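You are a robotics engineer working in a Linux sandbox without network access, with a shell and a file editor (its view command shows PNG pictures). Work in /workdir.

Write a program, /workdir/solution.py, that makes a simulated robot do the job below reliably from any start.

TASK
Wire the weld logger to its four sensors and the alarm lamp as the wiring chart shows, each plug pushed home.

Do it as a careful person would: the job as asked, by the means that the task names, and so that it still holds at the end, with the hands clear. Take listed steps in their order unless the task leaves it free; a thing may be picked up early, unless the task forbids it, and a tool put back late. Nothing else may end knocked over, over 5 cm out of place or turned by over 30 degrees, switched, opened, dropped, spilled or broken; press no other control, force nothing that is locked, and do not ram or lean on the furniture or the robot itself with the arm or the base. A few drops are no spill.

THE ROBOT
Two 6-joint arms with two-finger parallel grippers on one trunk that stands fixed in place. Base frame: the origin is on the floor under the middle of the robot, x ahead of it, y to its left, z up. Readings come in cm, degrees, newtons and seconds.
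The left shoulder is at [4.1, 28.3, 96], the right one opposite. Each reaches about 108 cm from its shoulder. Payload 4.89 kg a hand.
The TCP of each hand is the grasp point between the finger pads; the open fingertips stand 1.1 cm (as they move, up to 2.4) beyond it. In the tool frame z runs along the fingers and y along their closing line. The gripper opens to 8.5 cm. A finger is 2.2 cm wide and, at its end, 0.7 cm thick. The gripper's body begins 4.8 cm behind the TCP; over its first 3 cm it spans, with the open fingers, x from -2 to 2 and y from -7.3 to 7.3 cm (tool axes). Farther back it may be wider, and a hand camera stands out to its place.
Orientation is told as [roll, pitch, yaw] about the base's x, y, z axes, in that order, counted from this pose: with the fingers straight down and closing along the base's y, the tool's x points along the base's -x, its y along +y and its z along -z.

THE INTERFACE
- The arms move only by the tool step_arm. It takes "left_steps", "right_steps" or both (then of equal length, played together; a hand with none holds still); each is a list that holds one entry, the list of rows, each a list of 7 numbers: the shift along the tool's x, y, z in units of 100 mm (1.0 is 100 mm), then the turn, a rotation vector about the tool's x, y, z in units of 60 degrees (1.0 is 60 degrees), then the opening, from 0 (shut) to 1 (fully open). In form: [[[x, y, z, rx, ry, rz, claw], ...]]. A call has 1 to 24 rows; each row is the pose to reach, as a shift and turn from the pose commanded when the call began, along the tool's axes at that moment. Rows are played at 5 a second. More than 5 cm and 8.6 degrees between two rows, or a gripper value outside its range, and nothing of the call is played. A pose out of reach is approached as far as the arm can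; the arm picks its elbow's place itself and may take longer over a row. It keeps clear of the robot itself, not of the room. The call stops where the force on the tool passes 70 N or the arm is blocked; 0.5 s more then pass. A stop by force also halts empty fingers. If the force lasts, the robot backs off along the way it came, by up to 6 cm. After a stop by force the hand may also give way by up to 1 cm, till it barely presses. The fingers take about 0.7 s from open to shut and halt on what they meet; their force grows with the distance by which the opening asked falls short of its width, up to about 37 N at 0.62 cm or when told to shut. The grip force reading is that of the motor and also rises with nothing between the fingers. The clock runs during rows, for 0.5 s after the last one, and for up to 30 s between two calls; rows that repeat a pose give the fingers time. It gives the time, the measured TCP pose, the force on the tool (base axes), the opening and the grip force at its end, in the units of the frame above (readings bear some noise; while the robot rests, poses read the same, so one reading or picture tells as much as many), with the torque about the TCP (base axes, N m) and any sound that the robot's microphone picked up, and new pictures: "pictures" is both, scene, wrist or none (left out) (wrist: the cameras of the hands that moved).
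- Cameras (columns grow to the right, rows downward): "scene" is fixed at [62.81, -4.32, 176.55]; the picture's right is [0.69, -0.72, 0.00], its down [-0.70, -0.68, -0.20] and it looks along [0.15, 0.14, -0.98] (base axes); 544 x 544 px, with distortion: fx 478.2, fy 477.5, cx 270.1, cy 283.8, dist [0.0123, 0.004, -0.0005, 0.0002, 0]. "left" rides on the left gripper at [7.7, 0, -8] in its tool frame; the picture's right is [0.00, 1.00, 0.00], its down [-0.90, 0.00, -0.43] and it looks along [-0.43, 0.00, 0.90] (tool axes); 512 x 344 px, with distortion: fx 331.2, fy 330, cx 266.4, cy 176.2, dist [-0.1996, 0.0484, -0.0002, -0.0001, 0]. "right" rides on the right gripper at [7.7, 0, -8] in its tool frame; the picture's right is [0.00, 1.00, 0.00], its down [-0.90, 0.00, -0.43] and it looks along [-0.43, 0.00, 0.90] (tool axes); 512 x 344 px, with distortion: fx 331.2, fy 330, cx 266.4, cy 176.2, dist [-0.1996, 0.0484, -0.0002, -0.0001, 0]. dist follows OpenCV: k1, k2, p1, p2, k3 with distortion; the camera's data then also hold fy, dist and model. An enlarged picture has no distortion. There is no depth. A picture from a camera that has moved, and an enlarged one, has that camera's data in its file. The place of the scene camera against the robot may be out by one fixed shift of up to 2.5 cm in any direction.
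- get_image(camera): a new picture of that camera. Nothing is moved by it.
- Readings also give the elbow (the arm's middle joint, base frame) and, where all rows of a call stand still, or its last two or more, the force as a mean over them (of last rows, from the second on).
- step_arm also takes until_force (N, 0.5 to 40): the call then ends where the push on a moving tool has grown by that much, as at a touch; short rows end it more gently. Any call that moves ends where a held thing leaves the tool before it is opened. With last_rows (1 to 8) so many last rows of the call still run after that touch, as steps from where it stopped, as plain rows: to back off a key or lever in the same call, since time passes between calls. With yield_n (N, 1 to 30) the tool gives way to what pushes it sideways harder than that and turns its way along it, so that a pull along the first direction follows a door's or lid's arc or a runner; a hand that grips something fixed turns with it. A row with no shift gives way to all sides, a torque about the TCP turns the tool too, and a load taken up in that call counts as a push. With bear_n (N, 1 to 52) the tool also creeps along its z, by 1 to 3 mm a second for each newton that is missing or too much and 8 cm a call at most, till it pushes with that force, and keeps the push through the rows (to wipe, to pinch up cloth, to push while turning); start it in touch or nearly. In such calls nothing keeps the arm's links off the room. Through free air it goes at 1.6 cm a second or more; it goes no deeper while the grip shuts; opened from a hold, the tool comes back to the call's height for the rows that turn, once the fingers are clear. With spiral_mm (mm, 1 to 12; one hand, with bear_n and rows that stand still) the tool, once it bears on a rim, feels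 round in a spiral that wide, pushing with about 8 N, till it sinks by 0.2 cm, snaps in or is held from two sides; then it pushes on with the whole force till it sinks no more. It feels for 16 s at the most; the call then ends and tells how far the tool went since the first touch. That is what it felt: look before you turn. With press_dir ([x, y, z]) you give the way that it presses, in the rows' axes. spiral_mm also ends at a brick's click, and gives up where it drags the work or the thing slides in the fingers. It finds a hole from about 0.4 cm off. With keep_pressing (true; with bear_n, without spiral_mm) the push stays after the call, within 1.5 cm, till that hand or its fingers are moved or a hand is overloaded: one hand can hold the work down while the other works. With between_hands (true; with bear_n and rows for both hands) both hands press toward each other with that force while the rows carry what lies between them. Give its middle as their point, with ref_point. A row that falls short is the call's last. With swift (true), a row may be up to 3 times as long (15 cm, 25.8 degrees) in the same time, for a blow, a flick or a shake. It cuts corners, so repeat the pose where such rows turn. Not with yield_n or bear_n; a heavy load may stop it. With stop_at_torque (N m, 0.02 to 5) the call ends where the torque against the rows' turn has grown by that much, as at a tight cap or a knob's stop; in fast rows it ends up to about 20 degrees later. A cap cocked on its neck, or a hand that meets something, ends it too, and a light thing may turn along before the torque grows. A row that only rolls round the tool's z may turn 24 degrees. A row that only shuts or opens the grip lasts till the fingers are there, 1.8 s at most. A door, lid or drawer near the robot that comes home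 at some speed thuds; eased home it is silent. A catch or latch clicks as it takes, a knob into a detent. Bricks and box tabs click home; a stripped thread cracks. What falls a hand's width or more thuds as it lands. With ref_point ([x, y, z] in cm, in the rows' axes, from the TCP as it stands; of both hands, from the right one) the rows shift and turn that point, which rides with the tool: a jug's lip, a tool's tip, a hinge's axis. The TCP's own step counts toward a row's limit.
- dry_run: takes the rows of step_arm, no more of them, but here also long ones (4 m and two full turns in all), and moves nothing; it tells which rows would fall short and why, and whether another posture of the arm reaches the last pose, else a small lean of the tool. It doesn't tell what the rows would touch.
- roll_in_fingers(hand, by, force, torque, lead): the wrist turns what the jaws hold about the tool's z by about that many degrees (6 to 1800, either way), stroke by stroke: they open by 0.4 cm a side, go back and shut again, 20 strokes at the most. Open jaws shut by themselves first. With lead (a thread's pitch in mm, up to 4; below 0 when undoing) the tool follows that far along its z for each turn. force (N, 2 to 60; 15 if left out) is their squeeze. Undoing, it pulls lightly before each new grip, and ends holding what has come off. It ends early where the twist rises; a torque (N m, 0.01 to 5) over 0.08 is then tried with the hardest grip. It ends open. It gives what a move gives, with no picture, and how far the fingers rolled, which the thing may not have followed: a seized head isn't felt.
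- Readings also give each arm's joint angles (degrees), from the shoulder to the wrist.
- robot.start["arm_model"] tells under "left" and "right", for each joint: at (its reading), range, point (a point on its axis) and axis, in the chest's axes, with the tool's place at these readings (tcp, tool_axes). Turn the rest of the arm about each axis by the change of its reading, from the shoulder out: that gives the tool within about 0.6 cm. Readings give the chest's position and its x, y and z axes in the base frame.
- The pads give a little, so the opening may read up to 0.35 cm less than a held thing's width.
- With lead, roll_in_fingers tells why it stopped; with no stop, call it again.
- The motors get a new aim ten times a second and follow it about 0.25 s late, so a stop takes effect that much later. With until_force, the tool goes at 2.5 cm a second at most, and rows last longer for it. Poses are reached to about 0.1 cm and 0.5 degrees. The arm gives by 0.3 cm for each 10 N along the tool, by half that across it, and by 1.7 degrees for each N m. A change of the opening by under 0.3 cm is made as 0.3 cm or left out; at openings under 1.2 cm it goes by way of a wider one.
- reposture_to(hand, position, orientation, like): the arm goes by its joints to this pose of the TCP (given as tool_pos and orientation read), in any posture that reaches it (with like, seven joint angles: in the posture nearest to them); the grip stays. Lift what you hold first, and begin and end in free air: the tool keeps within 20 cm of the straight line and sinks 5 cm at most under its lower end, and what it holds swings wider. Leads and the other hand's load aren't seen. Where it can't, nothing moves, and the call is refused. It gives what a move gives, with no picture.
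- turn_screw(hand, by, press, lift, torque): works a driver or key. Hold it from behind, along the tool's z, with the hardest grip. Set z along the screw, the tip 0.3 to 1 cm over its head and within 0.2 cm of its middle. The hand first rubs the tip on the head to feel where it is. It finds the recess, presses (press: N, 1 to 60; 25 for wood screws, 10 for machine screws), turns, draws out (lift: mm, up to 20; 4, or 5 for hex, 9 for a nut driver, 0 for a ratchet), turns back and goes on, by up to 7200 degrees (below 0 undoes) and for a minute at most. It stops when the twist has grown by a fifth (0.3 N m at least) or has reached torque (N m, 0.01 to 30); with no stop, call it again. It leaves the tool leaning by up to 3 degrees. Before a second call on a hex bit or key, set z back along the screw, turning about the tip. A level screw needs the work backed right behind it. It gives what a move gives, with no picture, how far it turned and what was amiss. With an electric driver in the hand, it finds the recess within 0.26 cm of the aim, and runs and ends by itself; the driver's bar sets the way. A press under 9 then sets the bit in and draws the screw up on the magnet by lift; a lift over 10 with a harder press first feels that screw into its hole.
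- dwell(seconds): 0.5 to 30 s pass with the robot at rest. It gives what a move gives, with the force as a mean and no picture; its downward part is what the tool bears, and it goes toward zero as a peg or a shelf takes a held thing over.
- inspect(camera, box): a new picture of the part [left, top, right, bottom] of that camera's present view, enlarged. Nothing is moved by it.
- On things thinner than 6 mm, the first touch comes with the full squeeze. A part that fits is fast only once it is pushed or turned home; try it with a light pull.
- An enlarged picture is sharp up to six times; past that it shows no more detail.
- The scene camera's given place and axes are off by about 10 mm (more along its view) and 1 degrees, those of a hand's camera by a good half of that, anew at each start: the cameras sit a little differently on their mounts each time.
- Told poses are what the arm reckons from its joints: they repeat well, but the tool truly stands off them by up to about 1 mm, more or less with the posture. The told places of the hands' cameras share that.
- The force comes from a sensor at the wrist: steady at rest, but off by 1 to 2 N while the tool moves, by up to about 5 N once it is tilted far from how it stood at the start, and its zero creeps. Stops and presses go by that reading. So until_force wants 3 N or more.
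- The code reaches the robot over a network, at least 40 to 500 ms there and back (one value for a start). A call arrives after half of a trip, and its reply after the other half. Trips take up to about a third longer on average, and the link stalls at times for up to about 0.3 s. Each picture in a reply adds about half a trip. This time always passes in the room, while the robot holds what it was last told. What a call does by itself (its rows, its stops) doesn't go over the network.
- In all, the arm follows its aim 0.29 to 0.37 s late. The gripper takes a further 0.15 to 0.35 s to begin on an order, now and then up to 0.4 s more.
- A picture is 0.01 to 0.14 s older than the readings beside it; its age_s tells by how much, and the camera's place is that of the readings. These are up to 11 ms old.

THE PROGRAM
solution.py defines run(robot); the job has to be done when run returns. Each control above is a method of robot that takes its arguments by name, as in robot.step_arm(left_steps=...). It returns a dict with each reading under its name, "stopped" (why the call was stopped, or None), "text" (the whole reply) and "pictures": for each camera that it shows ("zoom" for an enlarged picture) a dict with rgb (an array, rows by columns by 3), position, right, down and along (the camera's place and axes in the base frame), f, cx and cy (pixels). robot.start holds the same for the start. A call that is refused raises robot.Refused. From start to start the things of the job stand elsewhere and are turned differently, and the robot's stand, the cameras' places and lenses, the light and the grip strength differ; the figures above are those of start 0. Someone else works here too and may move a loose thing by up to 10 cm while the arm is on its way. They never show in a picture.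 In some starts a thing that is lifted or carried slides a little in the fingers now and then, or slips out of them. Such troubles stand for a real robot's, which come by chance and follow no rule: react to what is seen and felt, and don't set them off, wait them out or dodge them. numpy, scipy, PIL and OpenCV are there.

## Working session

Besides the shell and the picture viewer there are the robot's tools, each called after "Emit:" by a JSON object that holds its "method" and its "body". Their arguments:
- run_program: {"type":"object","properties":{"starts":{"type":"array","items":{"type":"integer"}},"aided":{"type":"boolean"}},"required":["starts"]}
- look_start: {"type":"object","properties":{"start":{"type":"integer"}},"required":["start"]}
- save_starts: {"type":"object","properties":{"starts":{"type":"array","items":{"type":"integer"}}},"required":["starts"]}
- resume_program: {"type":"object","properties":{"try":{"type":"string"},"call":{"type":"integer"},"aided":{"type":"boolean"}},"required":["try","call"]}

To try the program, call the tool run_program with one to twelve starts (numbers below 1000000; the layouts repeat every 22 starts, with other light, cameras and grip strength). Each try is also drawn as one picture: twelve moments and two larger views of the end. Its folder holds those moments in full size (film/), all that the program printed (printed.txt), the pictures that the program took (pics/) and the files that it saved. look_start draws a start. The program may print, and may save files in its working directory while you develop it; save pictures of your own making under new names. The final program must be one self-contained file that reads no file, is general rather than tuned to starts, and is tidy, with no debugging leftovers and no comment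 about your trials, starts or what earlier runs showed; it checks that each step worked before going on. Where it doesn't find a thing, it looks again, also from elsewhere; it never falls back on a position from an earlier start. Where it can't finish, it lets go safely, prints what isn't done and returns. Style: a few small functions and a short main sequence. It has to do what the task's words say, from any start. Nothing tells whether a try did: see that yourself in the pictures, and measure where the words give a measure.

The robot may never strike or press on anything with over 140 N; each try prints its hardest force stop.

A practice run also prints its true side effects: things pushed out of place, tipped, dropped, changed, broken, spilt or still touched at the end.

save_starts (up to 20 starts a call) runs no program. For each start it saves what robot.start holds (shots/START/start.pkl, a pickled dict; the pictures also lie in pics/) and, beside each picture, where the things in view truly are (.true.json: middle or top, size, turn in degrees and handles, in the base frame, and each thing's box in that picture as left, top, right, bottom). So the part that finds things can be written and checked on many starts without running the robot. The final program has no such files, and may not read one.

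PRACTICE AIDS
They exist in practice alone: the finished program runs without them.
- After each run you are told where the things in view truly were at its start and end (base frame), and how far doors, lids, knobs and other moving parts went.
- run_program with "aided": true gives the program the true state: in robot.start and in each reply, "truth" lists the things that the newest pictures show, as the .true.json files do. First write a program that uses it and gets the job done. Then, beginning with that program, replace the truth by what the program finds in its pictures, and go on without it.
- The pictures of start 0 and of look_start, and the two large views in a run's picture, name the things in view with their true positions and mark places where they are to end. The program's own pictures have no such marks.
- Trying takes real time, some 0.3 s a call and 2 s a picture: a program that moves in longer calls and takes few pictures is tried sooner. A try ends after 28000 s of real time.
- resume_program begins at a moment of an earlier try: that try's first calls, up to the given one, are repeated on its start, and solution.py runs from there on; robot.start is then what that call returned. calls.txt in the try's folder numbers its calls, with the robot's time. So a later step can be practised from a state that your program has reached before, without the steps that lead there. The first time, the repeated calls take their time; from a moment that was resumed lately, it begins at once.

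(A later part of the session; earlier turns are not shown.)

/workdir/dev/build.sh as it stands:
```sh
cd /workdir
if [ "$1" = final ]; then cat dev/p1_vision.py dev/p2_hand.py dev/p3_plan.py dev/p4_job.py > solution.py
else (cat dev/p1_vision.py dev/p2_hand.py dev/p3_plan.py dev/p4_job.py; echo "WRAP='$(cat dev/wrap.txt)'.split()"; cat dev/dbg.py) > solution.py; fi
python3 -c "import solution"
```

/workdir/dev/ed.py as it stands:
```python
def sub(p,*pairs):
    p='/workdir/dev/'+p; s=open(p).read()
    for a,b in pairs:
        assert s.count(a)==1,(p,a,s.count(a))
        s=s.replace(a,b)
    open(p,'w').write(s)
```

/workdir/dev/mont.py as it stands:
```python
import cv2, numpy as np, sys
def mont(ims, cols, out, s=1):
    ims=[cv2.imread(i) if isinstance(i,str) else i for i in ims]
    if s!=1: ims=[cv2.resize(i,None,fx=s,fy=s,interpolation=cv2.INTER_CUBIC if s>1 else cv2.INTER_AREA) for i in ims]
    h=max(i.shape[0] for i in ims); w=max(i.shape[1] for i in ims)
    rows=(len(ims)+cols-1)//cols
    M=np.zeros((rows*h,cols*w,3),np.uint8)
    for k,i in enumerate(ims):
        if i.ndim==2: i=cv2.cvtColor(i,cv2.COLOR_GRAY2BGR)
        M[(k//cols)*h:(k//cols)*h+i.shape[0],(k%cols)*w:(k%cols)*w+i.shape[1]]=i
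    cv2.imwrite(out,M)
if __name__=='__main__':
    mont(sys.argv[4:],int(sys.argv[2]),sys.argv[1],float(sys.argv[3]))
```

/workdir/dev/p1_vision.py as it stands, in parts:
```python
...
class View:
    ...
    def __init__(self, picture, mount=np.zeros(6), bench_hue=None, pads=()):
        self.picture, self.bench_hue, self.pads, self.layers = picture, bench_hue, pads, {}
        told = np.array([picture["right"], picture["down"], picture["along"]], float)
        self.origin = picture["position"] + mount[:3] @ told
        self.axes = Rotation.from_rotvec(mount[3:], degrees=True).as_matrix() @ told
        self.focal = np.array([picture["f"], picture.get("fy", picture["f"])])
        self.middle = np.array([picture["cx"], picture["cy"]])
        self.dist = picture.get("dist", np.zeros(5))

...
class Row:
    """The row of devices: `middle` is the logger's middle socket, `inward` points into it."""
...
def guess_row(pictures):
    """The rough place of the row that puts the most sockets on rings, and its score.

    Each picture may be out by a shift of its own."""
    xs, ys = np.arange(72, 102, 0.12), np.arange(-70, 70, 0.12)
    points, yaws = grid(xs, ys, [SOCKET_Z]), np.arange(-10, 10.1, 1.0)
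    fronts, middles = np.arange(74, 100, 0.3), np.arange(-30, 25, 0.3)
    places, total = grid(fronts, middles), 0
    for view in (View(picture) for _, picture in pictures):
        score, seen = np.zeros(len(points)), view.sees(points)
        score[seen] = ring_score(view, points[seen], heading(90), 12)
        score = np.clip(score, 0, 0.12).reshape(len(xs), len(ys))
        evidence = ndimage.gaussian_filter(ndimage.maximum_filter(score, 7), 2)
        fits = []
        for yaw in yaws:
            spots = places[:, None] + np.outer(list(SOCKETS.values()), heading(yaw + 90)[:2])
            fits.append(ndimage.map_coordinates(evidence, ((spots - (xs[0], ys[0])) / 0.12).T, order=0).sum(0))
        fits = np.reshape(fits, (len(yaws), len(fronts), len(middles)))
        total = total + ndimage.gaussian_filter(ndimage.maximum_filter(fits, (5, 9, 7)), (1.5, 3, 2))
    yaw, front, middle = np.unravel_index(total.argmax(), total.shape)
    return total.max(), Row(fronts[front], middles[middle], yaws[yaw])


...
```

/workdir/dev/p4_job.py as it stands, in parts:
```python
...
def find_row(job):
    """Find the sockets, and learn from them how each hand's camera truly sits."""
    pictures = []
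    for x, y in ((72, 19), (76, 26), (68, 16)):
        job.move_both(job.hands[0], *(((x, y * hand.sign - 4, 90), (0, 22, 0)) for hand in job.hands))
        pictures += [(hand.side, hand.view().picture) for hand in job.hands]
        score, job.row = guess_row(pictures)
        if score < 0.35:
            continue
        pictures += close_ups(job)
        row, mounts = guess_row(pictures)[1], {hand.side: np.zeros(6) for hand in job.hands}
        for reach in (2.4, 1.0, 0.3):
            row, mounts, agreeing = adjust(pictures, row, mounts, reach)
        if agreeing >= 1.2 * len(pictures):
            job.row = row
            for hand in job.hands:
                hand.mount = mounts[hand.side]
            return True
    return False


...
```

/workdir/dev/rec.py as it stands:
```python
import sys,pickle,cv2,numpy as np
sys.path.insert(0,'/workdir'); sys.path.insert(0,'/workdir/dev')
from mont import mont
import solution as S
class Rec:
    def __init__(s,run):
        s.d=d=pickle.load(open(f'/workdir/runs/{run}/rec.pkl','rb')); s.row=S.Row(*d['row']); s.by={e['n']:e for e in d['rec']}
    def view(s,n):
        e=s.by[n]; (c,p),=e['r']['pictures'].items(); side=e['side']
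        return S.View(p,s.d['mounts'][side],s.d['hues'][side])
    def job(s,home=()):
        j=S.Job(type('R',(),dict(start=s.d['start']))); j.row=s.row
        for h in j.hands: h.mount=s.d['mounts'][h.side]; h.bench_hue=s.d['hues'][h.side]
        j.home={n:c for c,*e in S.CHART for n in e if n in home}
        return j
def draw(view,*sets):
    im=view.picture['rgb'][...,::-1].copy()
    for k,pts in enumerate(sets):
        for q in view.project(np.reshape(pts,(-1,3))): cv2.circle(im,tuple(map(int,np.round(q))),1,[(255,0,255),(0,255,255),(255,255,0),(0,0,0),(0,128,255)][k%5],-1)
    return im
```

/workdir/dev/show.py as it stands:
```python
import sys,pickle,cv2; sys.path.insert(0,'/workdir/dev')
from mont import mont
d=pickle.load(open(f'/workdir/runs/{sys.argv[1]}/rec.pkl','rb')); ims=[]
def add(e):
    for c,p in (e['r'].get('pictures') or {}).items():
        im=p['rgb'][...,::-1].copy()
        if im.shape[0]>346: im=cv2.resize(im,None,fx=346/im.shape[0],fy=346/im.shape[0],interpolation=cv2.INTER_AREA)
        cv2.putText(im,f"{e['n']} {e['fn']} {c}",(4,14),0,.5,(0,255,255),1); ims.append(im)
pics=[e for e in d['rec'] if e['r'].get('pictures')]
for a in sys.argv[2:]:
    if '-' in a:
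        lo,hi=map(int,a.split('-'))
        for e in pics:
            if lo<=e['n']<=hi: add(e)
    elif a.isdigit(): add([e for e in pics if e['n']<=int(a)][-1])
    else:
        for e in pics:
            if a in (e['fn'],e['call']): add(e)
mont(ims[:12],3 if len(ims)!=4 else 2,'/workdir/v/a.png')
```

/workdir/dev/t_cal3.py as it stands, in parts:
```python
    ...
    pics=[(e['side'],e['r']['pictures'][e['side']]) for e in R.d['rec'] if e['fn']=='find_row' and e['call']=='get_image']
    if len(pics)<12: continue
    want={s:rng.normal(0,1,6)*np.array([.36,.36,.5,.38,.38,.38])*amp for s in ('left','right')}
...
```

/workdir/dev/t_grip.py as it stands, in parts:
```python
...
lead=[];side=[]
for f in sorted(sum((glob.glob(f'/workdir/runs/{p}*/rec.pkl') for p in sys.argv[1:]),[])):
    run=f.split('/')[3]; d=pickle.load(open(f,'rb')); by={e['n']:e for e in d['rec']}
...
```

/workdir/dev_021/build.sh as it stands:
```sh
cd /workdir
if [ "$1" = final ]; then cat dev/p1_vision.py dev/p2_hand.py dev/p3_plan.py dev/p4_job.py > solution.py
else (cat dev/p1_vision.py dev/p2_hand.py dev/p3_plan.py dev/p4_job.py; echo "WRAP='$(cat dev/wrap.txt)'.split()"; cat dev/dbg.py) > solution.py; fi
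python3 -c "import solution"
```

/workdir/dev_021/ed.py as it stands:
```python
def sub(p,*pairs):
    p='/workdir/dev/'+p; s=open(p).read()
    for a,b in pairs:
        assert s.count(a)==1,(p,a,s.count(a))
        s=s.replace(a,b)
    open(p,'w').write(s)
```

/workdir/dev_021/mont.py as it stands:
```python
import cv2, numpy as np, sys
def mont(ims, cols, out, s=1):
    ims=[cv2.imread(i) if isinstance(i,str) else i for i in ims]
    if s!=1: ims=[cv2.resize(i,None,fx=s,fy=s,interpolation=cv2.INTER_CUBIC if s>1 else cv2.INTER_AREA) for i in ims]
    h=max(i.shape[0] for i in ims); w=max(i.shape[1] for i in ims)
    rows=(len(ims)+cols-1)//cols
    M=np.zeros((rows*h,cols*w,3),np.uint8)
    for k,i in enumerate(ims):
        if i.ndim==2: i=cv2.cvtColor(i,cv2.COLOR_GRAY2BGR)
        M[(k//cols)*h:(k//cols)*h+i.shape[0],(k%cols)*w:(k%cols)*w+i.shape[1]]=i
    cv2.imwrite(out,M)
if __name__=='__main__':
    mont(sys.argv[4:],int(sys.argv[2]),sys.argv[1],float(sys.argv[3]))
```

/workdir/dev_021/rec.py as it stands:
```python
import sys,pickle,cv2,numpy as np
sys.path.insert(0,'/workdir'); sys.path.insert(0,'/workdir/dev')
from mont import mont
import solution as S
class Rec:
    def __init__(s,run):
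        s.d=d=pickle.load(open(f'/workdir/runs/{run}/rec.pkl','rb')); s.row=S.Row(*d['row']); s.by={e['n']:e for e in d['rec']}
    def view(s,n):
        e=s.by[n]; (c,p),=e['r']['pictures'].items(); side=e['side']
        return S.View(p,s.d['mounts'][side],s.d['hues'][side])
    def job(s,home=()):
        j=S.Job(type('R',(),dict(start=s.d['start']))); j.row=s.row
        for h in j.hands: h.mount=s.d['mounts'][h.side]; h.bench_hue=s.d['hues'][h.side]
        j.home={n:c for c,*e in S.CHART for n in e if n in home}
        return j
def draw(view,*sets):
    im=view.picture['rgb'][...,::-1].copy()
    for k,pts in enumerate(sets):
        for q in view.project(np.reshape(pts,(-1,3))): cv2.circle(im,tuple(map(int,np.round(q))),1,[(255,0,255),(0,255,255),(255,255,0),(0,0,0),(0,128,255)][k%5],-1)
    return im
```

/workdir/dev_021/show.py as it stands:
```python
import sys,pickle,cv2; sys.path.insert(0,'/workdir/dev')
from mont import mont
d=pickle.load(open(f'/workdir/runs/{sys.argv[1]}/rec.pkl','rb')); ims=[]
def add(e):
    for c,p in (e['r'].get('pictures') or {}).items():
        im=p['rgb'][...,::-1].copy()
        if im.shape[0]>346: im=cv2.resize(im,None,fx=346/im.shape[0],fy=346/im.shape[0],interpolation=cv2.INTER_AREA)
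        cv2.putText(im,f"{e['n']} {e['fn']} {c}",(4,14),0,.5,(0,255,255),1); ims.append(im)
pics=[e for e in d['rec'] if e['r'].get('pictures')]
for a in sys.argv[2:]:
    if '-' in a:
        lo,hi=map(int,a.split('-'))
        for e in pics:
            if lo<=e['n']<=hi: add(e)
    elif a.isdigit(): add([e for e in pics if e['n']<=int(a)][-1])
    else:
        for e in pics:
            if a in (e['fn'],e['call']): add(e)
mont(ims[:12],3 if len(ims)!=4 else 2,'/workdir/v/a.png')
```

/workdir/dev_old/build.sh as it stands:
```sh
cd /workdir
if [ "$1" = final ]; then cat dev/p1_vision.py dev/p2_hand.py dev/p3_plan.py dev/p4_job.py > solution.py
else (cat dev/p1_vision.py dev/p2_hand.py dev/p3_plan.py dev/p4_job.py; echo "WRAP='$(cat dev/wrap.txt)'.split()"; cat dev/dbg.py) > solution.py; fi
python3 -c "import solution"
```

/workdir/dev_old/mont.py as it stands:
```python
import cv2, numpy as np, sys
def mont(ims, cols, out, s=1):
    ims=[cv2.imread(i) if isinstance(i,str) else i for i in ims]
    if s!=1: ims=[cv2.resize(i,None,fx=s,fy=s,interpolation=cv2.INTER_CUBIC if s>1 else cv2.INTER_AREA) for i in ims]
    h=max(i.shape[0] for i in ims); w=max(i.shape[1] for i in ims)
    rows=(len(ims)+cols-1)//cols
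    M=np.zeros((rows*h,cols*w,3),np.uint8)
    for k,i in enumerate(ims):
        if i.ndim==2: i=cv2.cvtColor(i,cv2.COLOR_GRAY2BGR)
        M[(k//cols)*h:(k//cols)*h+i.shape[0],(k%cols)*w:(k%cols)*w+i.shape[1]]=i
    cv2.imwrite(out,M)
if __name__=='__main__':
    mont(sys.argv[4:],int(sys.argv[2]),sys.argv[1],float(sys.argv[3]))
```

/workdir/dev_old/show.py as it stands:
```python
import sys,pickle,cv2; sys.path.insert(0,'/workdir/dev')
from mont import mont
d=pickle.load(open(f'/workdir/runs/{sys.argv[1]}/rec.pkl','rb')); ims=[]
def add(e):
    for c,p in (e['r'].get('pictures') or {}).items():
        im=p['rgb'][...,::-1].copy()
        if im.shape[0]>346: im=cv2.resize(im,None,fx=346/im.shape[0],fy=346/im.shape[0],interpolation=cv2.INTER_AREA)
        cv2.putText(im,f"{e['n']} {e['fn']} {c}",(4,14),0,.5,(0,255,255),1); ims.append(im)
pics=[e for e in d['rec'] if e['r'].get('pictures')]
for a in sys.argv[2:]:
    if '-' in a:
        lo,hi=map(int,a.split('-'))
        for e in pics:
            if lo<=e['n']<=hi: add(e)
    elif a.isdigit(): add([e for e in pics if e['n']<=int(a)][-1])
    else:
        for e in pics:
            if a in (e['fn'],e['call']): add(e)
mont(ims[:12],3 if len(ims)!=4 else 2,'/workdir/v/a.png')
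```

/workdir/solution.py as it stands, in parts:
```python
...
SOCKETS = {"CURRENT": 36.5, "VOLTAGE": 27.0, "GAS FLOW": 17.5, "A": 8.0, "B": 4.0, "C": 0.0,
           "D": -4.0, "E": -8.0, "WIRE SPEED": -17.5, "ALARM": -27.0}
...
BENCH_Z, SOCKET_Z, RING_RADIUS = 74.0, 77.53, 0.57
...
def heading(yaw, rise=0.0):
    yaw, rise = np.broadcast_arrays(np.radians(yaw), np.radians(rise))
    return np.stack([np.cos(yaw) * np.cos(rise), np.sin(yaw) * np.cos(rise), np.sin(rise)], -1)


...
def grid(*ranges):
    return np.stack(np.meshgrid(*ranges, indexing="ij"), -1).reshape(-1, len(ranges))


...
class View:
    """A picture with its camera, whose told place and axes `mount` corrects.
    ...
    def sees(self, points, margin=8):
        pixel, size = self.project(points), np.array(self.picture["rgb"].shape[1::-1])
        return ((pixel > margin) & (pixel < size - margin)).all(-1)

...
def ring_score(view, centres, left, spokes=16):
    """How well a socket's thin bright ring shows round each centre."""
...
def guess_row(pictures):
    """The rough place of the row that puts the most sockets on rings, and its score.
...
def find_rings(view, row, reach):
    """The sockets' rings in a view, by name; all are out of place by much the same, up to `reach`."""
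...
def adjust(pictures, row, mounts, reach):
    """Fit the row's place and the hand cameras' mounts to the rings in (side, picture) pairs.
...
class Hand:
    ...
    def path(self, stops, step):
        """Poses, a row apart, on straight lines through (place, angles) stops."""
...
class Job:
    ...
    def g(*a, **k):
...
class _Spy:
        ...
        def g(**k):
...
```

```bash
cd /workdir; python3 dev/show.py 031_start145 2-23; cat > dev/t_cal4.py <<'E'
import sys,glob,time; sys.path.insert(0,'/workdir/dev')
from rec import *
from solution import *
np.set_printoptions(precision=2,suppress=True,linewidth=200)
run=sys.argv[1]; R=Rec(run)
pics=[(e['side'],e['r']['pictures'][e['side']]) for e in R.d['rec'] if e['fn']=='find_row' and e['call']=='get_image']
for n in (12,24,36):
    P=pics[:n]
    sc,row=guess_row(P); print(n,sc,row.pose)
    mounts={'left':np.zeros(6),'right':np.zeros(6)}
    for reach in (2.4,1,.3):
        print(' rings',[(s[0],len(find_rings(View(p,mounts[s]),row,reach))) for s,p in P])
        row,mounts,k=adjust(P,row,mounts,reach); print(reach,row.pose,mounts,k)
    if len(pics)<=n: break
E
python3 dev/t_cal4.py 031_start145
```

```text
12 2.924790466302772 [86.  -8.7 -1. ]
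 rings [('l', 5), ('r', 5), ('l', 3), ('l', 3), ('l', 3), ('l', 3), ('l', 3), ('r', 2), ('r', 1), ('r', 3), ('r', 5), ('r', 5)]
2.4 [86.17 -8.85 -1.02] {'left': array([-0.75, -0.63, -0.47,  0.36, -0.92, -0.2 ]), 'right': array([ 0.35,  1.19,  0.16, -0.74,  1.75, -0.57])} 3
 rings [('l', 5), ('r', 4), ('l', 3), ('l', 3), ('l', 4), ('l', 3), ('l', 3), ('r', 2), ('r', 1), ('r', 3), ('r', 5), ('r', 5)]
1 [86.18 -8.81 -0.89] {'left': array([-0.69, -0.65, -0.5 ,  0.35, -0.92, -0.13]), 'right': array([ 0.48,  1.23,  0.27, -0.76,  1.97, -0.52])} 4
 rings [('l', 4), ('r', 4), ('l', 3), ('l', 2), ('l', 4), ('l', 3), ('l', 4), ('r', 1), ('r', 1), ('r', 2), ('r', 5), ('r', 3)]
0.3 [86.08 -8.65 -0.93] {'left': array([-0.89, -0.83, -0.66,  0.54, -1.47, -0.03]), 'right': array([ 0.75,  1.22,  0.26, -0.86,  2.22, -0.59])} 3
24 5.4785934680846555 [86.  -8.7 -1. ]
 rings [('l', 5), ('r', 5), ('l', 3), ('l', 3), ('l', 3), ('l', 3), ('l', 3), ('r', 2), ('r', 1), ('r', 3), ('r', 5), ('r', 5), ('l', 3), ('r', 2), ('l', 3), ('l', 3), ('l', 3), ('l', 3), ('l', 3), ('r', 2), ('r', 1), ('r', 2), ('r', 5), ('r', 5)]
2.4 [86.19 -8.88 -0.79] {'left': array([-0.51, -0.7 , -0.39,  0.48, -0.57, -0.16]), 'right': array([ 0.58,  1.27, -0.01, -0.94,  2.19, -0.54])} 6
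 rings [('l', 5), ('r', 4), ('l', 3), ('l', 3), ('l', 5), ('l', 3), ('l', 3), ('r', 2), ('r', 1), ('r', 3), ('r', 5), ('r', 5), ('l', 3), ('r', 2), ('l', 3), ('l', 3), ('l', 5), ('l', 3), ('l', 3), ('r', 2), ('r', 1), ('r', 3), ('r', 5), ('r', 5)]
1 [86.19 -8.92 -0.62] {'left': array([-0.26, -0.76, -0.38,  0.58, -0.15, -0.19]), 'right': array([ 0.42,  1.41,  0.14, -1.19,  2.02, -0.5 ])} 8
 rings [('l', 5), ('r', 4), ('l', 3), ('l', 2), ('l', 4), ('l', 4), ('l', 1), ('r', 2), ('r', 0), ('r', 2), ('r', 5), ('r', 3), ('l', 3), ('r', 1), ('l', 4), ('l', 2), ('l', 5), ('l', 4), ('l', 1), ('r', 2), ('r', 0), ('r', 3), ('r', 5), ('r', 2)]
0.3 [86.13 -8.7  -0.5 ] {'left': array([ 0.05, -0.92, -0.42,  0.78, -0.02, -0.14]), 'right': array([ 0.69,  1.26,  0.27, -0.82,  2.21, -0.38])} 9
36 8.231946860158505 [86.  -8.7 -1. ]
 rings [('l', 5), ('r', 5), ('l', 3), ('l', 3), ('l', 3), ('l', 3), ('l', 3), ('r', 2), ('r', 1), ('r', 3), ('r', 5), ('r', 5), ('l', 3), ('r', 2), ('l', 3), ('l', 3), ('l', 3), ('l', 3), ('l', 3), ('r', 2), ('r', 1), ('r', 2), ('r', 5), ('r', 5), ('l', 5), ('r', 3), ('l', 3), ('l', 3), ('l', 3), ('l', 3), ('l', 3), ('r', 2), ('r', 1), ('r', 3), ('r', 5), ('r', 5)]
2.4 [86.19 -8.82 -0.83] {'left': array([-0.46, -0.53, -0.42,  0.09, -0.52, -0.18]), 'right': array([ 0.38,  1.18,  0.05, -0.66,  1.65, -0.42])} 11
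 rings [('l', 5), ('r', 4), ('l', 3), ('l', 3), ('l', 4), ('l', 3), ('l', 3), ('r', 2), ('r', 1), ('r', 3), ('r', 5), ('r', 5), ('l', 3), ('r', 2), ('l', 3), ('l', 3), ('l', 4), ('l', 3), ('l', 3), ('r', 2), ('r', 1), ('r', 3), ('r', 5), ('r', 5), ('l', 5), ('r', 3), ('l', 3), ('l', 3), ('l', 5), ('l', 3), ('l', 3), ('r', 2), ('r', 1), ('r', 3), ('r', 5), ('r', 5)]
1 [86.2  -8.84 -0.71] {'left': array([-0.33, -0.56, -0.45,  0.11, -0.32, -0.17]), 'right': array([ 0.36,  1.27,  0.18, -0.82,  1.73, -0.41])} 12
 rings [('l', 5), ('r', 5), ('l', 4), ('l', 2), ('l', 4), ('l', 4), ('l', 1), ('r', 2), ('r', 0), ('r', 2), ('r', 5), ('r', 2), ('l', 3), ('r', 1), ('l', 4), ('l', 2), ('l', 4), ('l', 4), ('l', 1), ('r', 2), ('r', 0), ('r', 2), ('r', 5), ('r', 2), ('l', 5), ('r', 3), ('l', 4), ('l', 3), ('l', 4), ('l', 3), ('l', 1), ('r', 2), ('r', 0), ('r', 2), ('r', 5), ('r', 2)]
0.3 [86.18 -8.8  -0.61] {'left': array([-0.05, -0.61, -0.42,  0.17,  0.03, -0.18]), 'right': array([ 0.37,  1.18,  0.17, -0.61,  1.63, -0.31])} 12
```

View /workdir/v/a.png

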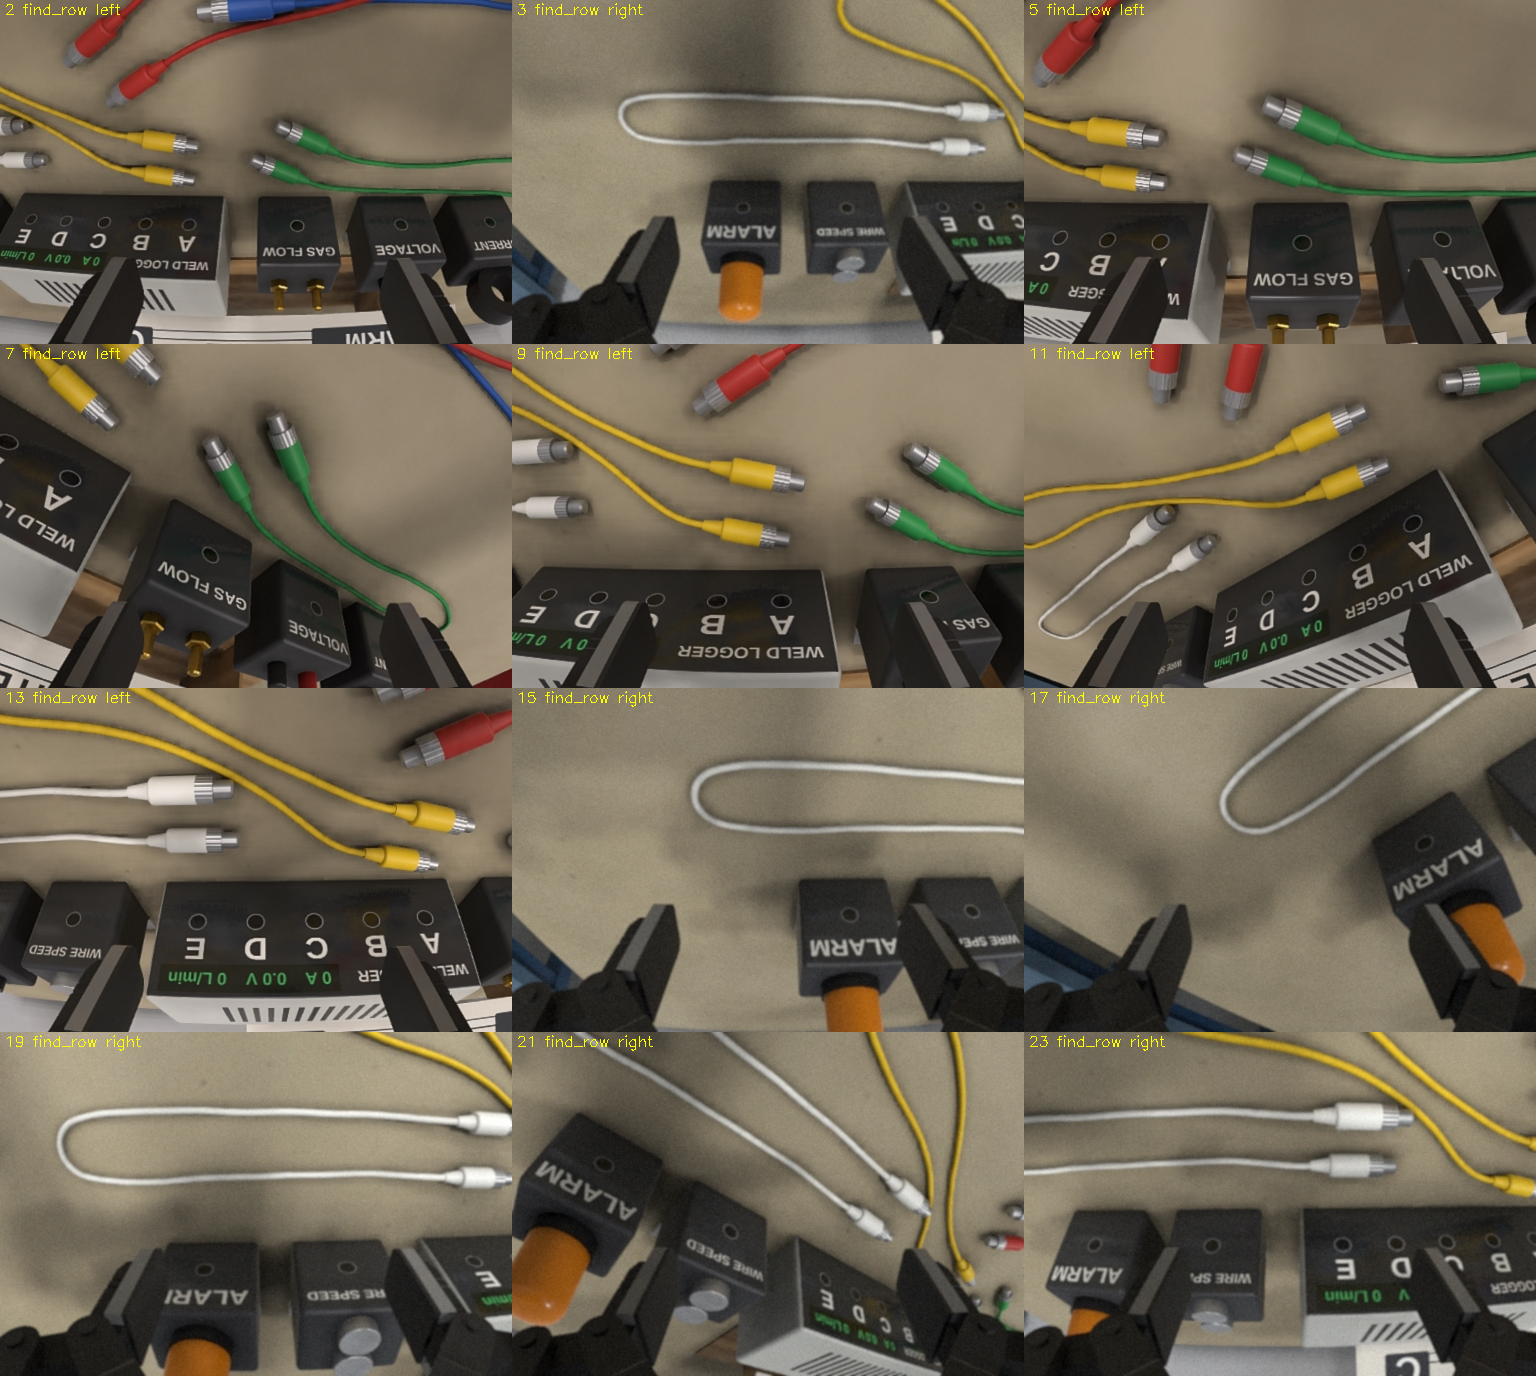

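```bash
cd /workdir; grep -A1 find_row runs/028_start123/log.txt runs/025_start101/log.txt | grep -v find_row; cat > dev/t_cal5.py <<'E'
import sys,glob,time; sys.path.insert(0,'/workdir/dev')
from rec import *
from solution import *
np.set_printoptions(precision=2,suppress=True,linewidth=200)
run=sys.argv[1]; R=Rec(run)
pics=[(e['side'],e['r']['pictures'][e['side']]) for e in R.d['rec'] if e['fn']=='find_row' and e['call']=='get_image'][:12]
xs, ys = np.arange(72, 102, 0.12), np.arange(-70, 70, 0.12)
points, yaws = grid(xs, ys, [SOCKET_Z]), np.arange(-10, 10.1, 1.0)
fronts, middles = np.arange(74, 100, 0.3), np.arange(-30, 25, 0.3)
places, total = grid(fronts, middles), 0; ims=[]
for view in (View(picture) for _, picture in pics):
    score, seen = np.zeros(len(points)), view.sees(points)
    score[seen] = ring_score(view, points[seen], heading(90), 12)
    score = np.clip(score, 0, 0.12).reshape(len(xs), len(ys))
    evidence = ndimage.gaussian_filter(ndimage.maximum_filter(score, 7), 2)
    ims.append(np.uint8(evidence[70:170]/.12*255))
    fits = []
    for yaw in yaws:
        spots = places[:, None] + np.outer(list(SOCKETS.values()), heading(yaw + 90)[:2])
        fits.append(ndimage.map_coordinates(evidence, ((spots - (xs[0], ys[0])) / 0.12).T, order=0).sum(0))
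    fits = np.reshape(fits, (len(yaws), len(fronts), len(middles)))
    f=ndimage.gaussian_filter(ndimage.maximum_filter(fits, (5, 9, 7)), (1.5, 3, 2))
    total = total + f
    def at(y): k=abs(middles-y)<2; return round(f[8:13,36:44][:,:,k].max(),2)
    yaw, front, middle = np.unravel_index(total.argmax(), total.shape)
    print(at(-8.7),at(.5),'|',round(total.max(),2),fronts[front].round(1),middles[middle].round(1),yaws[yaw])
cv2.imwrite('/workdir/v/a.png',np.vstack([np.pad(i,((0,2),(0,0)),constant_values=128) for i in ims]))
E
python3 dev/t_cal5.py 031_start145
```

```text
runs/028_start123/log.txt-[85.88  0.51  0.05] [array([ 0.27,  0.53,  0.22,  0.03, -0.47,  0.59]), array([-0.24,  0.08,  0.21,  0.36, -0.06,  0.25])]
--
runs/025_start101/log.txt-[85.95  0.46  0.04] [array([ 0.42, -0.25,  0.15,  0.02,  0.08,  0.19]), array([-0.31,  0.59,  0.61,  0.93,  0.16,  0.37])]
0.48 0.43 | 0.49 87.2 -9.0 0.0
0.42 0.3 | 0.75 86.0 -9.0 -1.0
0.26 0.28 | 0.98 86.3 -9.0 -1.0
0.18 0.18 | 1.16 86.3 -9.0 -1.0
0.35 0.4 | 1.49 86.3 -9.0 -1.0
0.3 0.37 | 1.8 86.6 -0.3 -1.0
0.31 0.3 | 2.08 86.9 -0.3 -1.0
0.15 0.14 | 2.19 86.9 0.0 -2.0
0.1 0.1 | 2.27 86.9 0.0 -2.0
0.23 0.18 | 2.42 86.6 0.0 -2.0
0.36 0.23 | 2.68 86.0 -8.7 -1.0
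0.4 0.3 | 2.92 86.0 -8.7 -1.0
```

View /workdir/v/a.png

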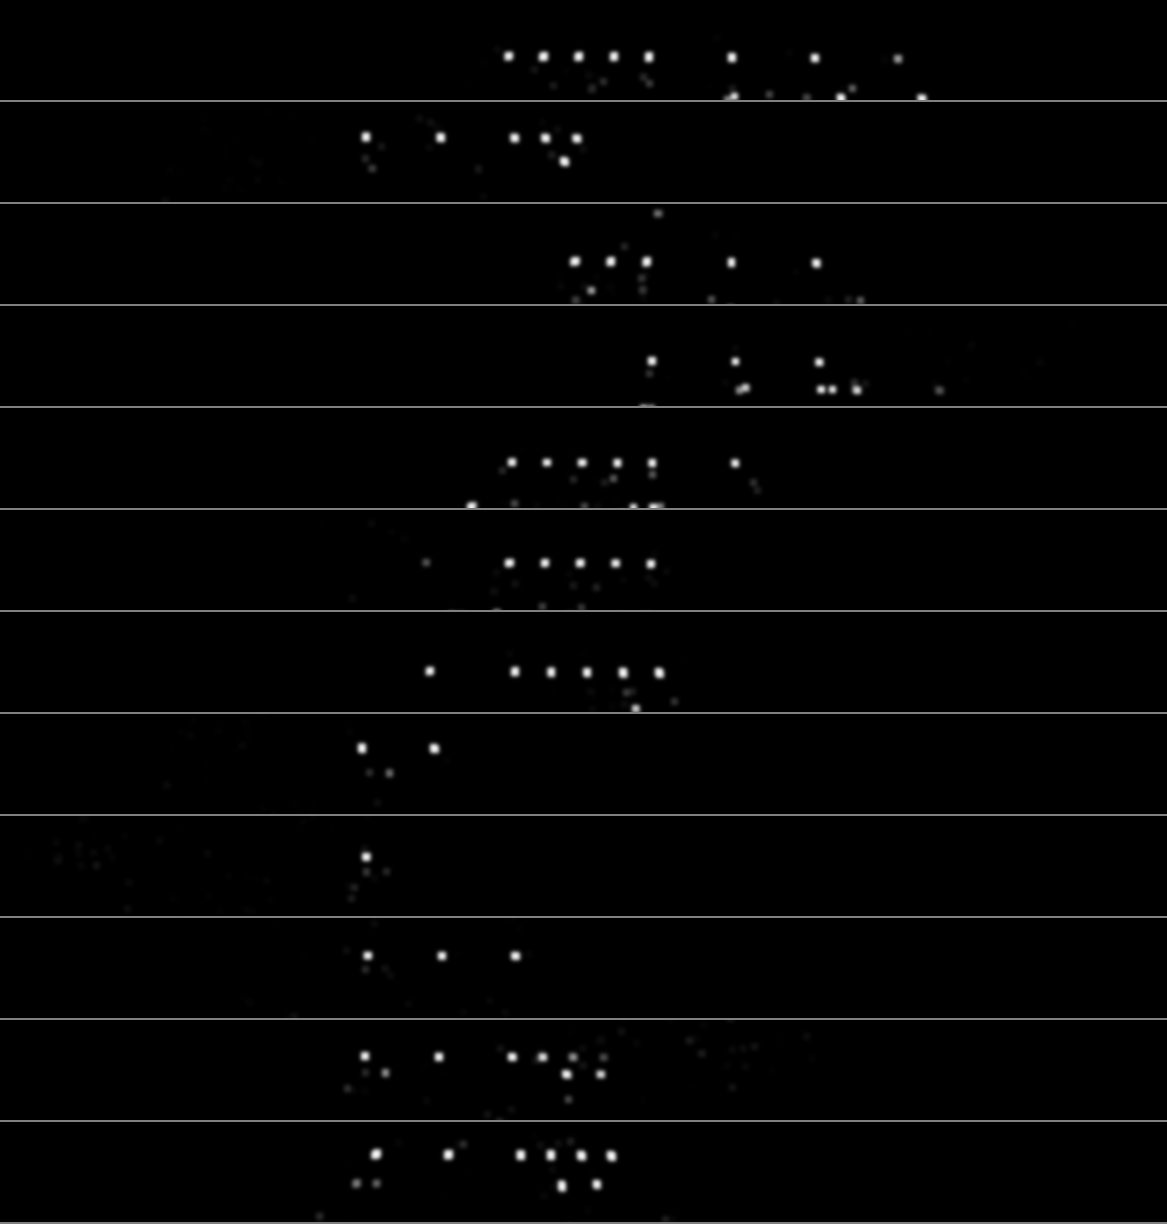

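```bash
cd /workdir/dev; python3 - <<'E'
from ed import sub
sub('p1_vision.py',
("""    Each picture may be out by a shift of its own.\"\"\"
    xs, ys = np.arange(72, 102, 0.12), np.arange(-70, 70, 0.12)
    points, yaws = grid(xs, ys, [SOCKET_Z]), np.arange(-10, 10.1, 1.0)
    fronts, middles = np.arange(74, 100, 0.3), np.arange(-30, 25, 0.3)
    places, total = grid(fronts, middles), 0
    for view in (View(picture) for _, picture in pictures):
        score, seen = np.zeros(len(points)), view.sees(points)
        score[seen] = ring_score(view, points[seen], heading(90), 12)
        score = np.clip(score, 0, 0.12).reshape(len(xs), len(ys))
        evidence = ndimage.gaussian_filter(ndimage.maximum_filter(score, 7), 2)
        fits = []
        for yaw in yaws:
            spots = places[:, None] + np.outer(list(SOCKETS.values()), heading(yaw + 90)[:2])
            fits.append(ndimage.map_coordinates(evidence, ((spots - (xs[0], ys[0])) / 0.12).T, order=0).sum(0))
        fits = np.reshape(fits, (len(yaws), len(fronts), len(middles)))
        total = total + ndimage.gaussian_filter(ndimage.maximum_filter(fits, (5, 9, 7)), (1.5, 3, 2))
""",
"""    Each picture may be out by a shift and a scale of its own.\"\"\"
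    xs, ys = np.arange(72, 102, 0.12), np.arange(-70, 70, 0.12)
    points, yaws = grid(xs, ys, [SOCKET_Z]), np.arange(-10, 10.1, 1.25)
    fronts, middles = np.arange(74, 100, 0.3), np.arange(-30, 25, 0.3)
    spots = grid(fronts, middles) + np.multiply.outer(list(SOCKETS.values()), heading(yaws + 90))[..., None, :2]
    total = 0
    for view in (View(picture) for _, picture in pictures):
        score, seen = np.zeros(len(points)), view.sees(points)
        score[seen] = ring_score(view, points[seen], heading(90), 12)
        score = np.clip(score, 0, 0.12).reshape(len(xs), len(ys))
        evidence = ndimage.gaussian_filter(ndimage.maximum_filter(score, 9), 2)
        fits, eye = 0, view.origin[:2]
        for scale in np.arange(0.88, 1.13, 0.04):
            cells = np.moveaxis(eye + (spots - eye) * scale - (xs[0], ys[0]), -1, 0) / 0.12
            fits = np.maximum(fits, ndimage.map_coordinates(evidence, cells, order=0).sum(0))
        fits = fits.reshape(len(yaws), len(fronts), len(middles))
        total = total + ndimage.gaussian_filter(ndimage.maximum_filter(fits, (3, 9, 7)), (1.2, 3, 2))
"""))
E
cd /workdir; sh dev/build.sh; cat > dev/t_cal6.py <<'E'
import sys,glob,time,inspect; sys.path.insert(0,'/workdir/dev')
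from rec import *
from solution import *
import solution as S
np.set_printoptions(precision=2,suppress=True,linewidth=200)
src=inspect.getsource(S.guess_row).replace("    return total.max(),","    S.MARGIN=total.max()/total[:,:,abs(middles-middles[middle])>3].max()\n    return total.max(),")
S.S=S; exec(src,S.__dict__)
rng=np.random.default_rng(int(sys.argv[2])); amp=float(sys.argv[1])
for f in sorted(sum((glob.glob(f'/workdir/runs/{p}*/rec.pkl') for p in sys.argv[3:]),[])):
    run=f.split('/')[3]; R=Rec(run)
    pics=[(e['side'],e['r']['pictures'][e['side']]) for e in R.d['rec'] if e['fn']=='find_row' and e['call']=='get_image'][:2]
    if len(pics)<2: continue
    if 'start145' in run:
        if amp: continue
        R.row=Row(86,.5,0)
    want={s:rng.normal(0,1,6)*np.array([.36,.36,.5,.38,.38,.38])*amp for s in ('left','right')}
    if amp:
        def pert(s,p):
            v=View(p,R.d['mounts'][s]); v=View({**p,'position':v.origin,'right':v.axes[0],'down':v.axes[1],'along':v.axes[2]},-want[s])
            return s,{**p,'position':v.origin,'right':v.axes[0],'down':v.axes[1],'along':v.axes[2]}
        pics=[pert(*q) for q in pics]
    else: want=R.d['mounts']
    t=time.time()
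    sc,row=S.guess_row(pics); g=row.pose-R.row.pose
    print(run[4:],'sc%.2f'%sc,'m%.2f'%S.MARGIN,g.round(1),'max%.1f'%max(abs(w).max() for w in want.values()),'%.0fs'%(time.time()-t),'BAD'*int(abs(g[:2]).max()>2.5),flush=True)
E
python3 dev/t_cal6.py 0 0 031 028 > /tmp/a.txt & python3 dev/t_cal6.py 2 1 027 025 > /tmp/b.txt; wait; cat /tmp/a.txt /tmp/b.txt
```

```text
start123 sc1.28 m1.44 [-0.8 -0.2 -1.3] max0.6 5s 
start124 sc1.35 m1.60 [ 0.1  0.4 -0. ] max0.9 5s 
start125 sc1.31 m1.49 [ 0.2 -0.2  0. ] max0.6 3s 
start126 sc1.42 m1.47 [-0.   0.5 -0.1] max0.5 3s 
start127 sc1.19 m1.56 [ 1.5  0.5 -0.1] max1.5 3s 
start128 sc1.30 m1.57 [-0.6 -0.1 -0. ] max0.9 4s 
start129 sc1.37 m1.58 [ 0.1 -0.2 -0. ] max0.5 4s 
start130 sc1.31 m1.54 [ 0.1 -0.3  0.1] max1.1 4s 
start131 sc1.40 m1.54 [-0.2  0.2 -1.2] max0.6 3s 
start132 sc1.42 m1.62 [ 0.6 -0.4 -0.1] max0.7 3s 
start133 sc1.38 m1.31 [-0.5 -0.8 -0.1] max0.9 5s 
start136 sc1.45 m1.59 [-0.1  0.3  0.1] max0.5 4s 
start137 sc1.31 m1.42 [0.4 0.3 0.1] max0.9 3s 
start138 sc1.34 m1.58 [-0.3 -0.  -0.1] max0.9 3s 
start139 sc1.38 m1.44 [ 0.7 -0.4 -0.1] max1.3 3s 
start140 sc1.05 m1.38 [-0.  -0.1 -0. ] max0.7 4s 
start141 sc1.35 m1.49 [ 0.  -0.1 -0. ] max0.9 3s 
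start142 sc1.37 m1.41 [-0.5  0.   0. ] max0.4 3s 
start143 sc1.34 m1.53 [0.5 0.1 0. ] max0.8 3s 
start144 sc1.34 m1.47 [0.4 0.  0. ] max0.9 5s 
start145 sc1.36 m1.40 [-0.  -0.2  0. ] max0.0 4s 
start146 sc1.41 m1.45 [ 0.1 -0.4 -0.1] max0.8 4s 
start147 sc1.25 m1.45 [ 0.1 -0.3  0.1] max0.8 3s 
start148 sc1.38 m1.28 [ 0.9  0.2 -0.2] max2.4 3s 
start100 sc0.98 m1.27 [-0.2  0.2 -0.1] max1.0 5s 
start101 sc1.29 m1.41 [ 0.3  0.7 -0. ] max1.0 4s 
start102 sc1.07 m1.06 [ 0.9  2.3 -0.1] max2.0 3s 
start103 sc1.26 m1.47 [0.6 0.1 1.2] max1.2 3s 
start104 sc1.35 m1.53 [-0.2 -0.7  0. ] max0.9 4s 
start105 sc1.11 m1.34 [ 0.9  0.1 -0.1] max1.6 4s 
start106 sc1.41 m1.52 [-0.5 -0.2  1.3] max1.2 4s 
start107 sc1.34 m1.51 [-0.2 -0.3  0. ] max1.7 3s 
start108 sc1.31 m1.43 [-0.  -0.2 -0.1] max1.4 3s 
start109 sc1.40 m1.62 [ 0.4 -0.8 -1.1] max1.3 3s 
start110 sc1.24 m1.43 [ 1.8  0.3 -0.1] max2.5 5s 
start111 sc1.41 m1.38 [0.6 0.2 1.3] max1.1 3s 
start100 sc1.24 m1.40 [ 1.  -0.6 -0.1] max1.2 3s 
start112 sc1.30 m1.33 [ 0.3  1.5 -0.1] max2.1 3s 
start113 sc1.38 m1.55 [-0.   0.9 -0.1] max1.2 3s 
start114 sc1.23 m1.57 [1.  0.3 0.1] max2.2 4s 
start115 sc0.99 m1.38 [ 1.  -0.2 -0.1] max2.0 3s 
start116 sc1.43 m1.60 [ 0.6 -0.1  1.2] max1.4 3s 
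start117 sc1.39 m1.53 [ 0.3 -0.2 -1.3] max1.0 4s 
start118 sc1.04 m1.43 [0.5 0.4 2.5] max1.5 5s 
start119 sc1.38 m1.67 [0.4 0.9 0.1] max1.4 3s 
start120 sc1.28 m1.34 [ 0.3 -0.6 -0. ] max1.3 4s 
start121 sc1.01 m1.28 [0.2 0.3 0.1] max2.5 3s 
start122 sc1.41 m1.52 [0.9 0.  0.1] max1.8 3s 
```

```bash
cd /workdir; sed -i 's/if len(pics)<12: continue/pics=pics[:12]\n    if len(pics)<12: continue/' dev/t_cal3.py; (timeout 560 python3 dev/t_cal3.py 0 0 031_start145 031_start148 031_start14 > /tmp/a.txt) & timeout 560 python3 dev/t_cal3.py 2.5 3 028 > /tmp/b.txt; wait; cat /tmp/a.txt /tmp/b.txt
```

```text
start140 sc5.57 [-0.   0.2 -0. ] [25, 25, 25] row0.00 ['0.02', '0.00'] max0.7 29s
start141 sc6.04 [ 0.  -0.1 -0. ] [28, 28, 28] row0.00 ['0.00', '0.00'] max0.9 27s
start142 sc6.10 [-0.5  0.   0. ] [25, 27, 26] row0.00 ['0.00', '0.00'] max0.4 26s
start143 sc6.09 [0.2 0.4 0. ] [29, 29, 29] row0.00 ['0.02', '0.00'] max0.8 29s
start144 sc6.27 [0.4 0.  0. ] [29, 29, 29] row0.00 ['0.00', '0.00'] max0.9 29s
start145 sc5.96 [0. 9. 1.] [22, 22, 22] row9.22 ['0.57', '0.74'] max0.0 30s
start145 sc5.96 [0. 9. 1.] [22, 22, 22] row9.22 ['0.57', '0.74'] max0.0 29s
start146 sc6.11 [ 0.1 -0.4 -0.1] [28, 28, 29] row0.00 ['0.01', '0.01'] max0.8 27s
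start147 sc5.90 [ 0.4 -0.3  0.1] [25, 26, 26] row0.01 ['0.02', '0.01'] max0.8 26s
start148 sc6.12 [ 0.6  0.2 -0.2] [29, 29, 29] row0.01 ['0.01', '0.02'] max2.4 26s
start148 sc6.12 [ 0.6  0.2 -0.2] [29, 29, 29] row0.01 ['0.01', '0.02'] max2.4 26s
start123 sc2.80 [-0.2  1.9  1.2] [0, 2, 11] row0.05 ['4.03', '0.06'] max3.2 30s
start124 sc5.76 [ 0.7  0.1 -0. ] [27, 28, 29] row0.00 ['0.02', '0.01'] max1.5 27s
start125 sc4.98 [-1.   0.4 -1.2] [27, 27, 26] row0.01 ['0.01', '0.03'] max2.4 28s
start126 sc5.24 [ 0.6  1.7 -1.4] [25, 25, 25] row0.01 ['0.04', '0.02'] max2.5 31s
start127 sc4.95 [ 0.3  0.2 -0.1] [26, 27, 26] row0.00 ['0.03', '0.04'] max2.4 30s
start128 sc4.91 [0.6 0.2 1.2] [26, 27, 26] row0.00 ['0.05', '0.02'] max2.7 27s
start129 sc2.54 [ 1.3 -0.8 -0. ] [6, 17, 27] row0.01 ['0.03', '0.06'] max2.1 31s
start130 sc5.99 [1.  0.3 1.3] [28, 28, 28] row0.00 ['0.04', '0.02'] max1.6 26s
start131 sc6.00 [-0.5 -0.1  0.1] [27, 27, 27] row0.01 ['0.02', '0.02'] max1.1 27s
start132 sc4.04 [-2.1 -0.7  1.2] [3, 11, 23] row0.02 ['0.07', '0.11'] max2.8 26s
start133 sc4.58 [ 0.1  1.3 -0.1] [21, 27, 27] row0.02 ['0.02', '0.06'] max2.2 25s
start136 sc4.16 [0.5 0.6 0.1] [27, 27, 27] row0.00 ['0.03', '0.05'] max2.3 20s
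```

```bash
cd /workdir; sed -i 's/for reach in (2.4, 1.0, 0.3):/for reach in (2.4, 2.4, 1.0, 0.3):/' dev/p4_job.py; sh dev/build.sh; sed -i 's/for reach in (2.4,1,.3)/for reach in (2.4,2.4,1,.3)/' dev/t_cal3.py; (timeout 570 python3 dev/t_cal3.py 2.5 5 027 > /tmp/a.txt) & timeout 570 python3 dev/t_cal3.py 2.5 3 028 > /tmp/b.txt; wait; cat /tmp/a.txt /tmp/b.txt
```

```text
start100 sc5.49 [ 0.4  0.9 -0.1] [27, 27, 27, 27] row0.01 ['0.01', '0.03'] max1.6 38s
start112 sc6.15 [0.  0.6 1.2] [27, 28, 27, 28] row0.00 ['0.04', '0.01'] max1.6 34s
start113 sc5.70 [-0.   0.  -0.1] [28, 28, 28, 28] row0.00 ['0.03', '0.02'] max2.1 35s
start114 sc4.50 [0.7 1.5 1.3] [26, 26, 26, 26] row0.00 ['0.05', '0.06'] max1.9 33s
start115 sc3.68 [0.1 0.7 1.2] [25, 26, 26, 27] row0.00 ['0.03', '0.09'] max2.3 37s
start116 sc6.24 [-0.  -0.1 -0.1] [26, 26, 26, 27] row0.00 ['0.02', '0.01'] max1.3 33s
start117 sc4.19 [ 0.9 -0.5  1.2] [27, 27, 27, 27] row0.00 ['0.05', '0.04'] max1.2 36s
start118 sc5.35 [ 0.5  0.1 -0. ] [25, 25, 25, 25] row0.01 ['0.02', '0.03'] max1.7 33s
start119 sc6.16 [-0.2  0.   1.3] [28, 28, 28, 28] row0.01 ['0.03', '0.03'] max1.8 35s
start120 sc5.61 [ 0.3 -0.6 -0. ] [26, 26, 26, 26] row0.00 ['0.01', '0.02'] max1.6 37s
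start121 sc4.20 [ 0.5 -0.6  0.1] [28, 28, 28, 28] row0.00 ['0.04', '0.01'] max1.7 35s
start122 sc5.94 [-0.3 -0.6 -1.2] [28, 28, 27, 27] row0.00 ['0.01', '0.03'] max1.7 36s
start123 sc2.80 [-0.2  1.9  1.2] [0, 1, 5, 11] row0.06 ['4.03', '0.12'] max3.2 39s
start124 sc5.76 [ 0.7  0.1 -0. ] [27, 28, 28, 29] row0.00 ['0.01', '0.02'] max1.5 32s
start125 sc4.98 [-1.   0.4 -1.2] [27, 27, 27, 26] row0.00 ['0.02', '0.02'] max2.4 35s
start126 sc5.24 [ 0.6  1.7 -1.4] [25, 25, 25, 25] row0.01 ['0.05', '0.02'] max2.5 34s
start127 sc4.95 [ 0.3  0.2 -0.1] [26, 26, 27, 26] row0.00 ['0.03', '0.05'] max2.4 35s
start128 sc4.91 [0.6 0.2 1.2] [26, 27, 27, 26] row0.01 ['0.05', '0.02'] max2.7 31s
start129 sc2.54 [ 1.3 -0.8 -0. ] [6, 19, 27, 27] row0.01 ['0.02', '0.06'] max2.1 38s
start130 sc5.99 [1.  0.3 1.3] [28, 28, 28, 28] row0.01 ['0.04', '0.02'] max1.6 35s
start131 sc6.00 [-0.5 -0.1  0.1] [27, 27, 27, 27] row0.01 ['0.01', '0.02'] max1.1 35s
start132 sc4.04 [-2.1 -0.7  1.2] [3, 23, 28, 28] row0.00 ['0.07', '0.07'] max2.8 37s
start133 sc4.58 [ 0.1  1.3 -0.1] [21, 27, 27, 27] row0.01 ['0.02', '0.05'] max2.2 36s
start136 sc4.16 [0.5 0.6 0.1] [27, 27, 27, 27] row0.00 ['0.02', '0.04'] max2.3 37s
```

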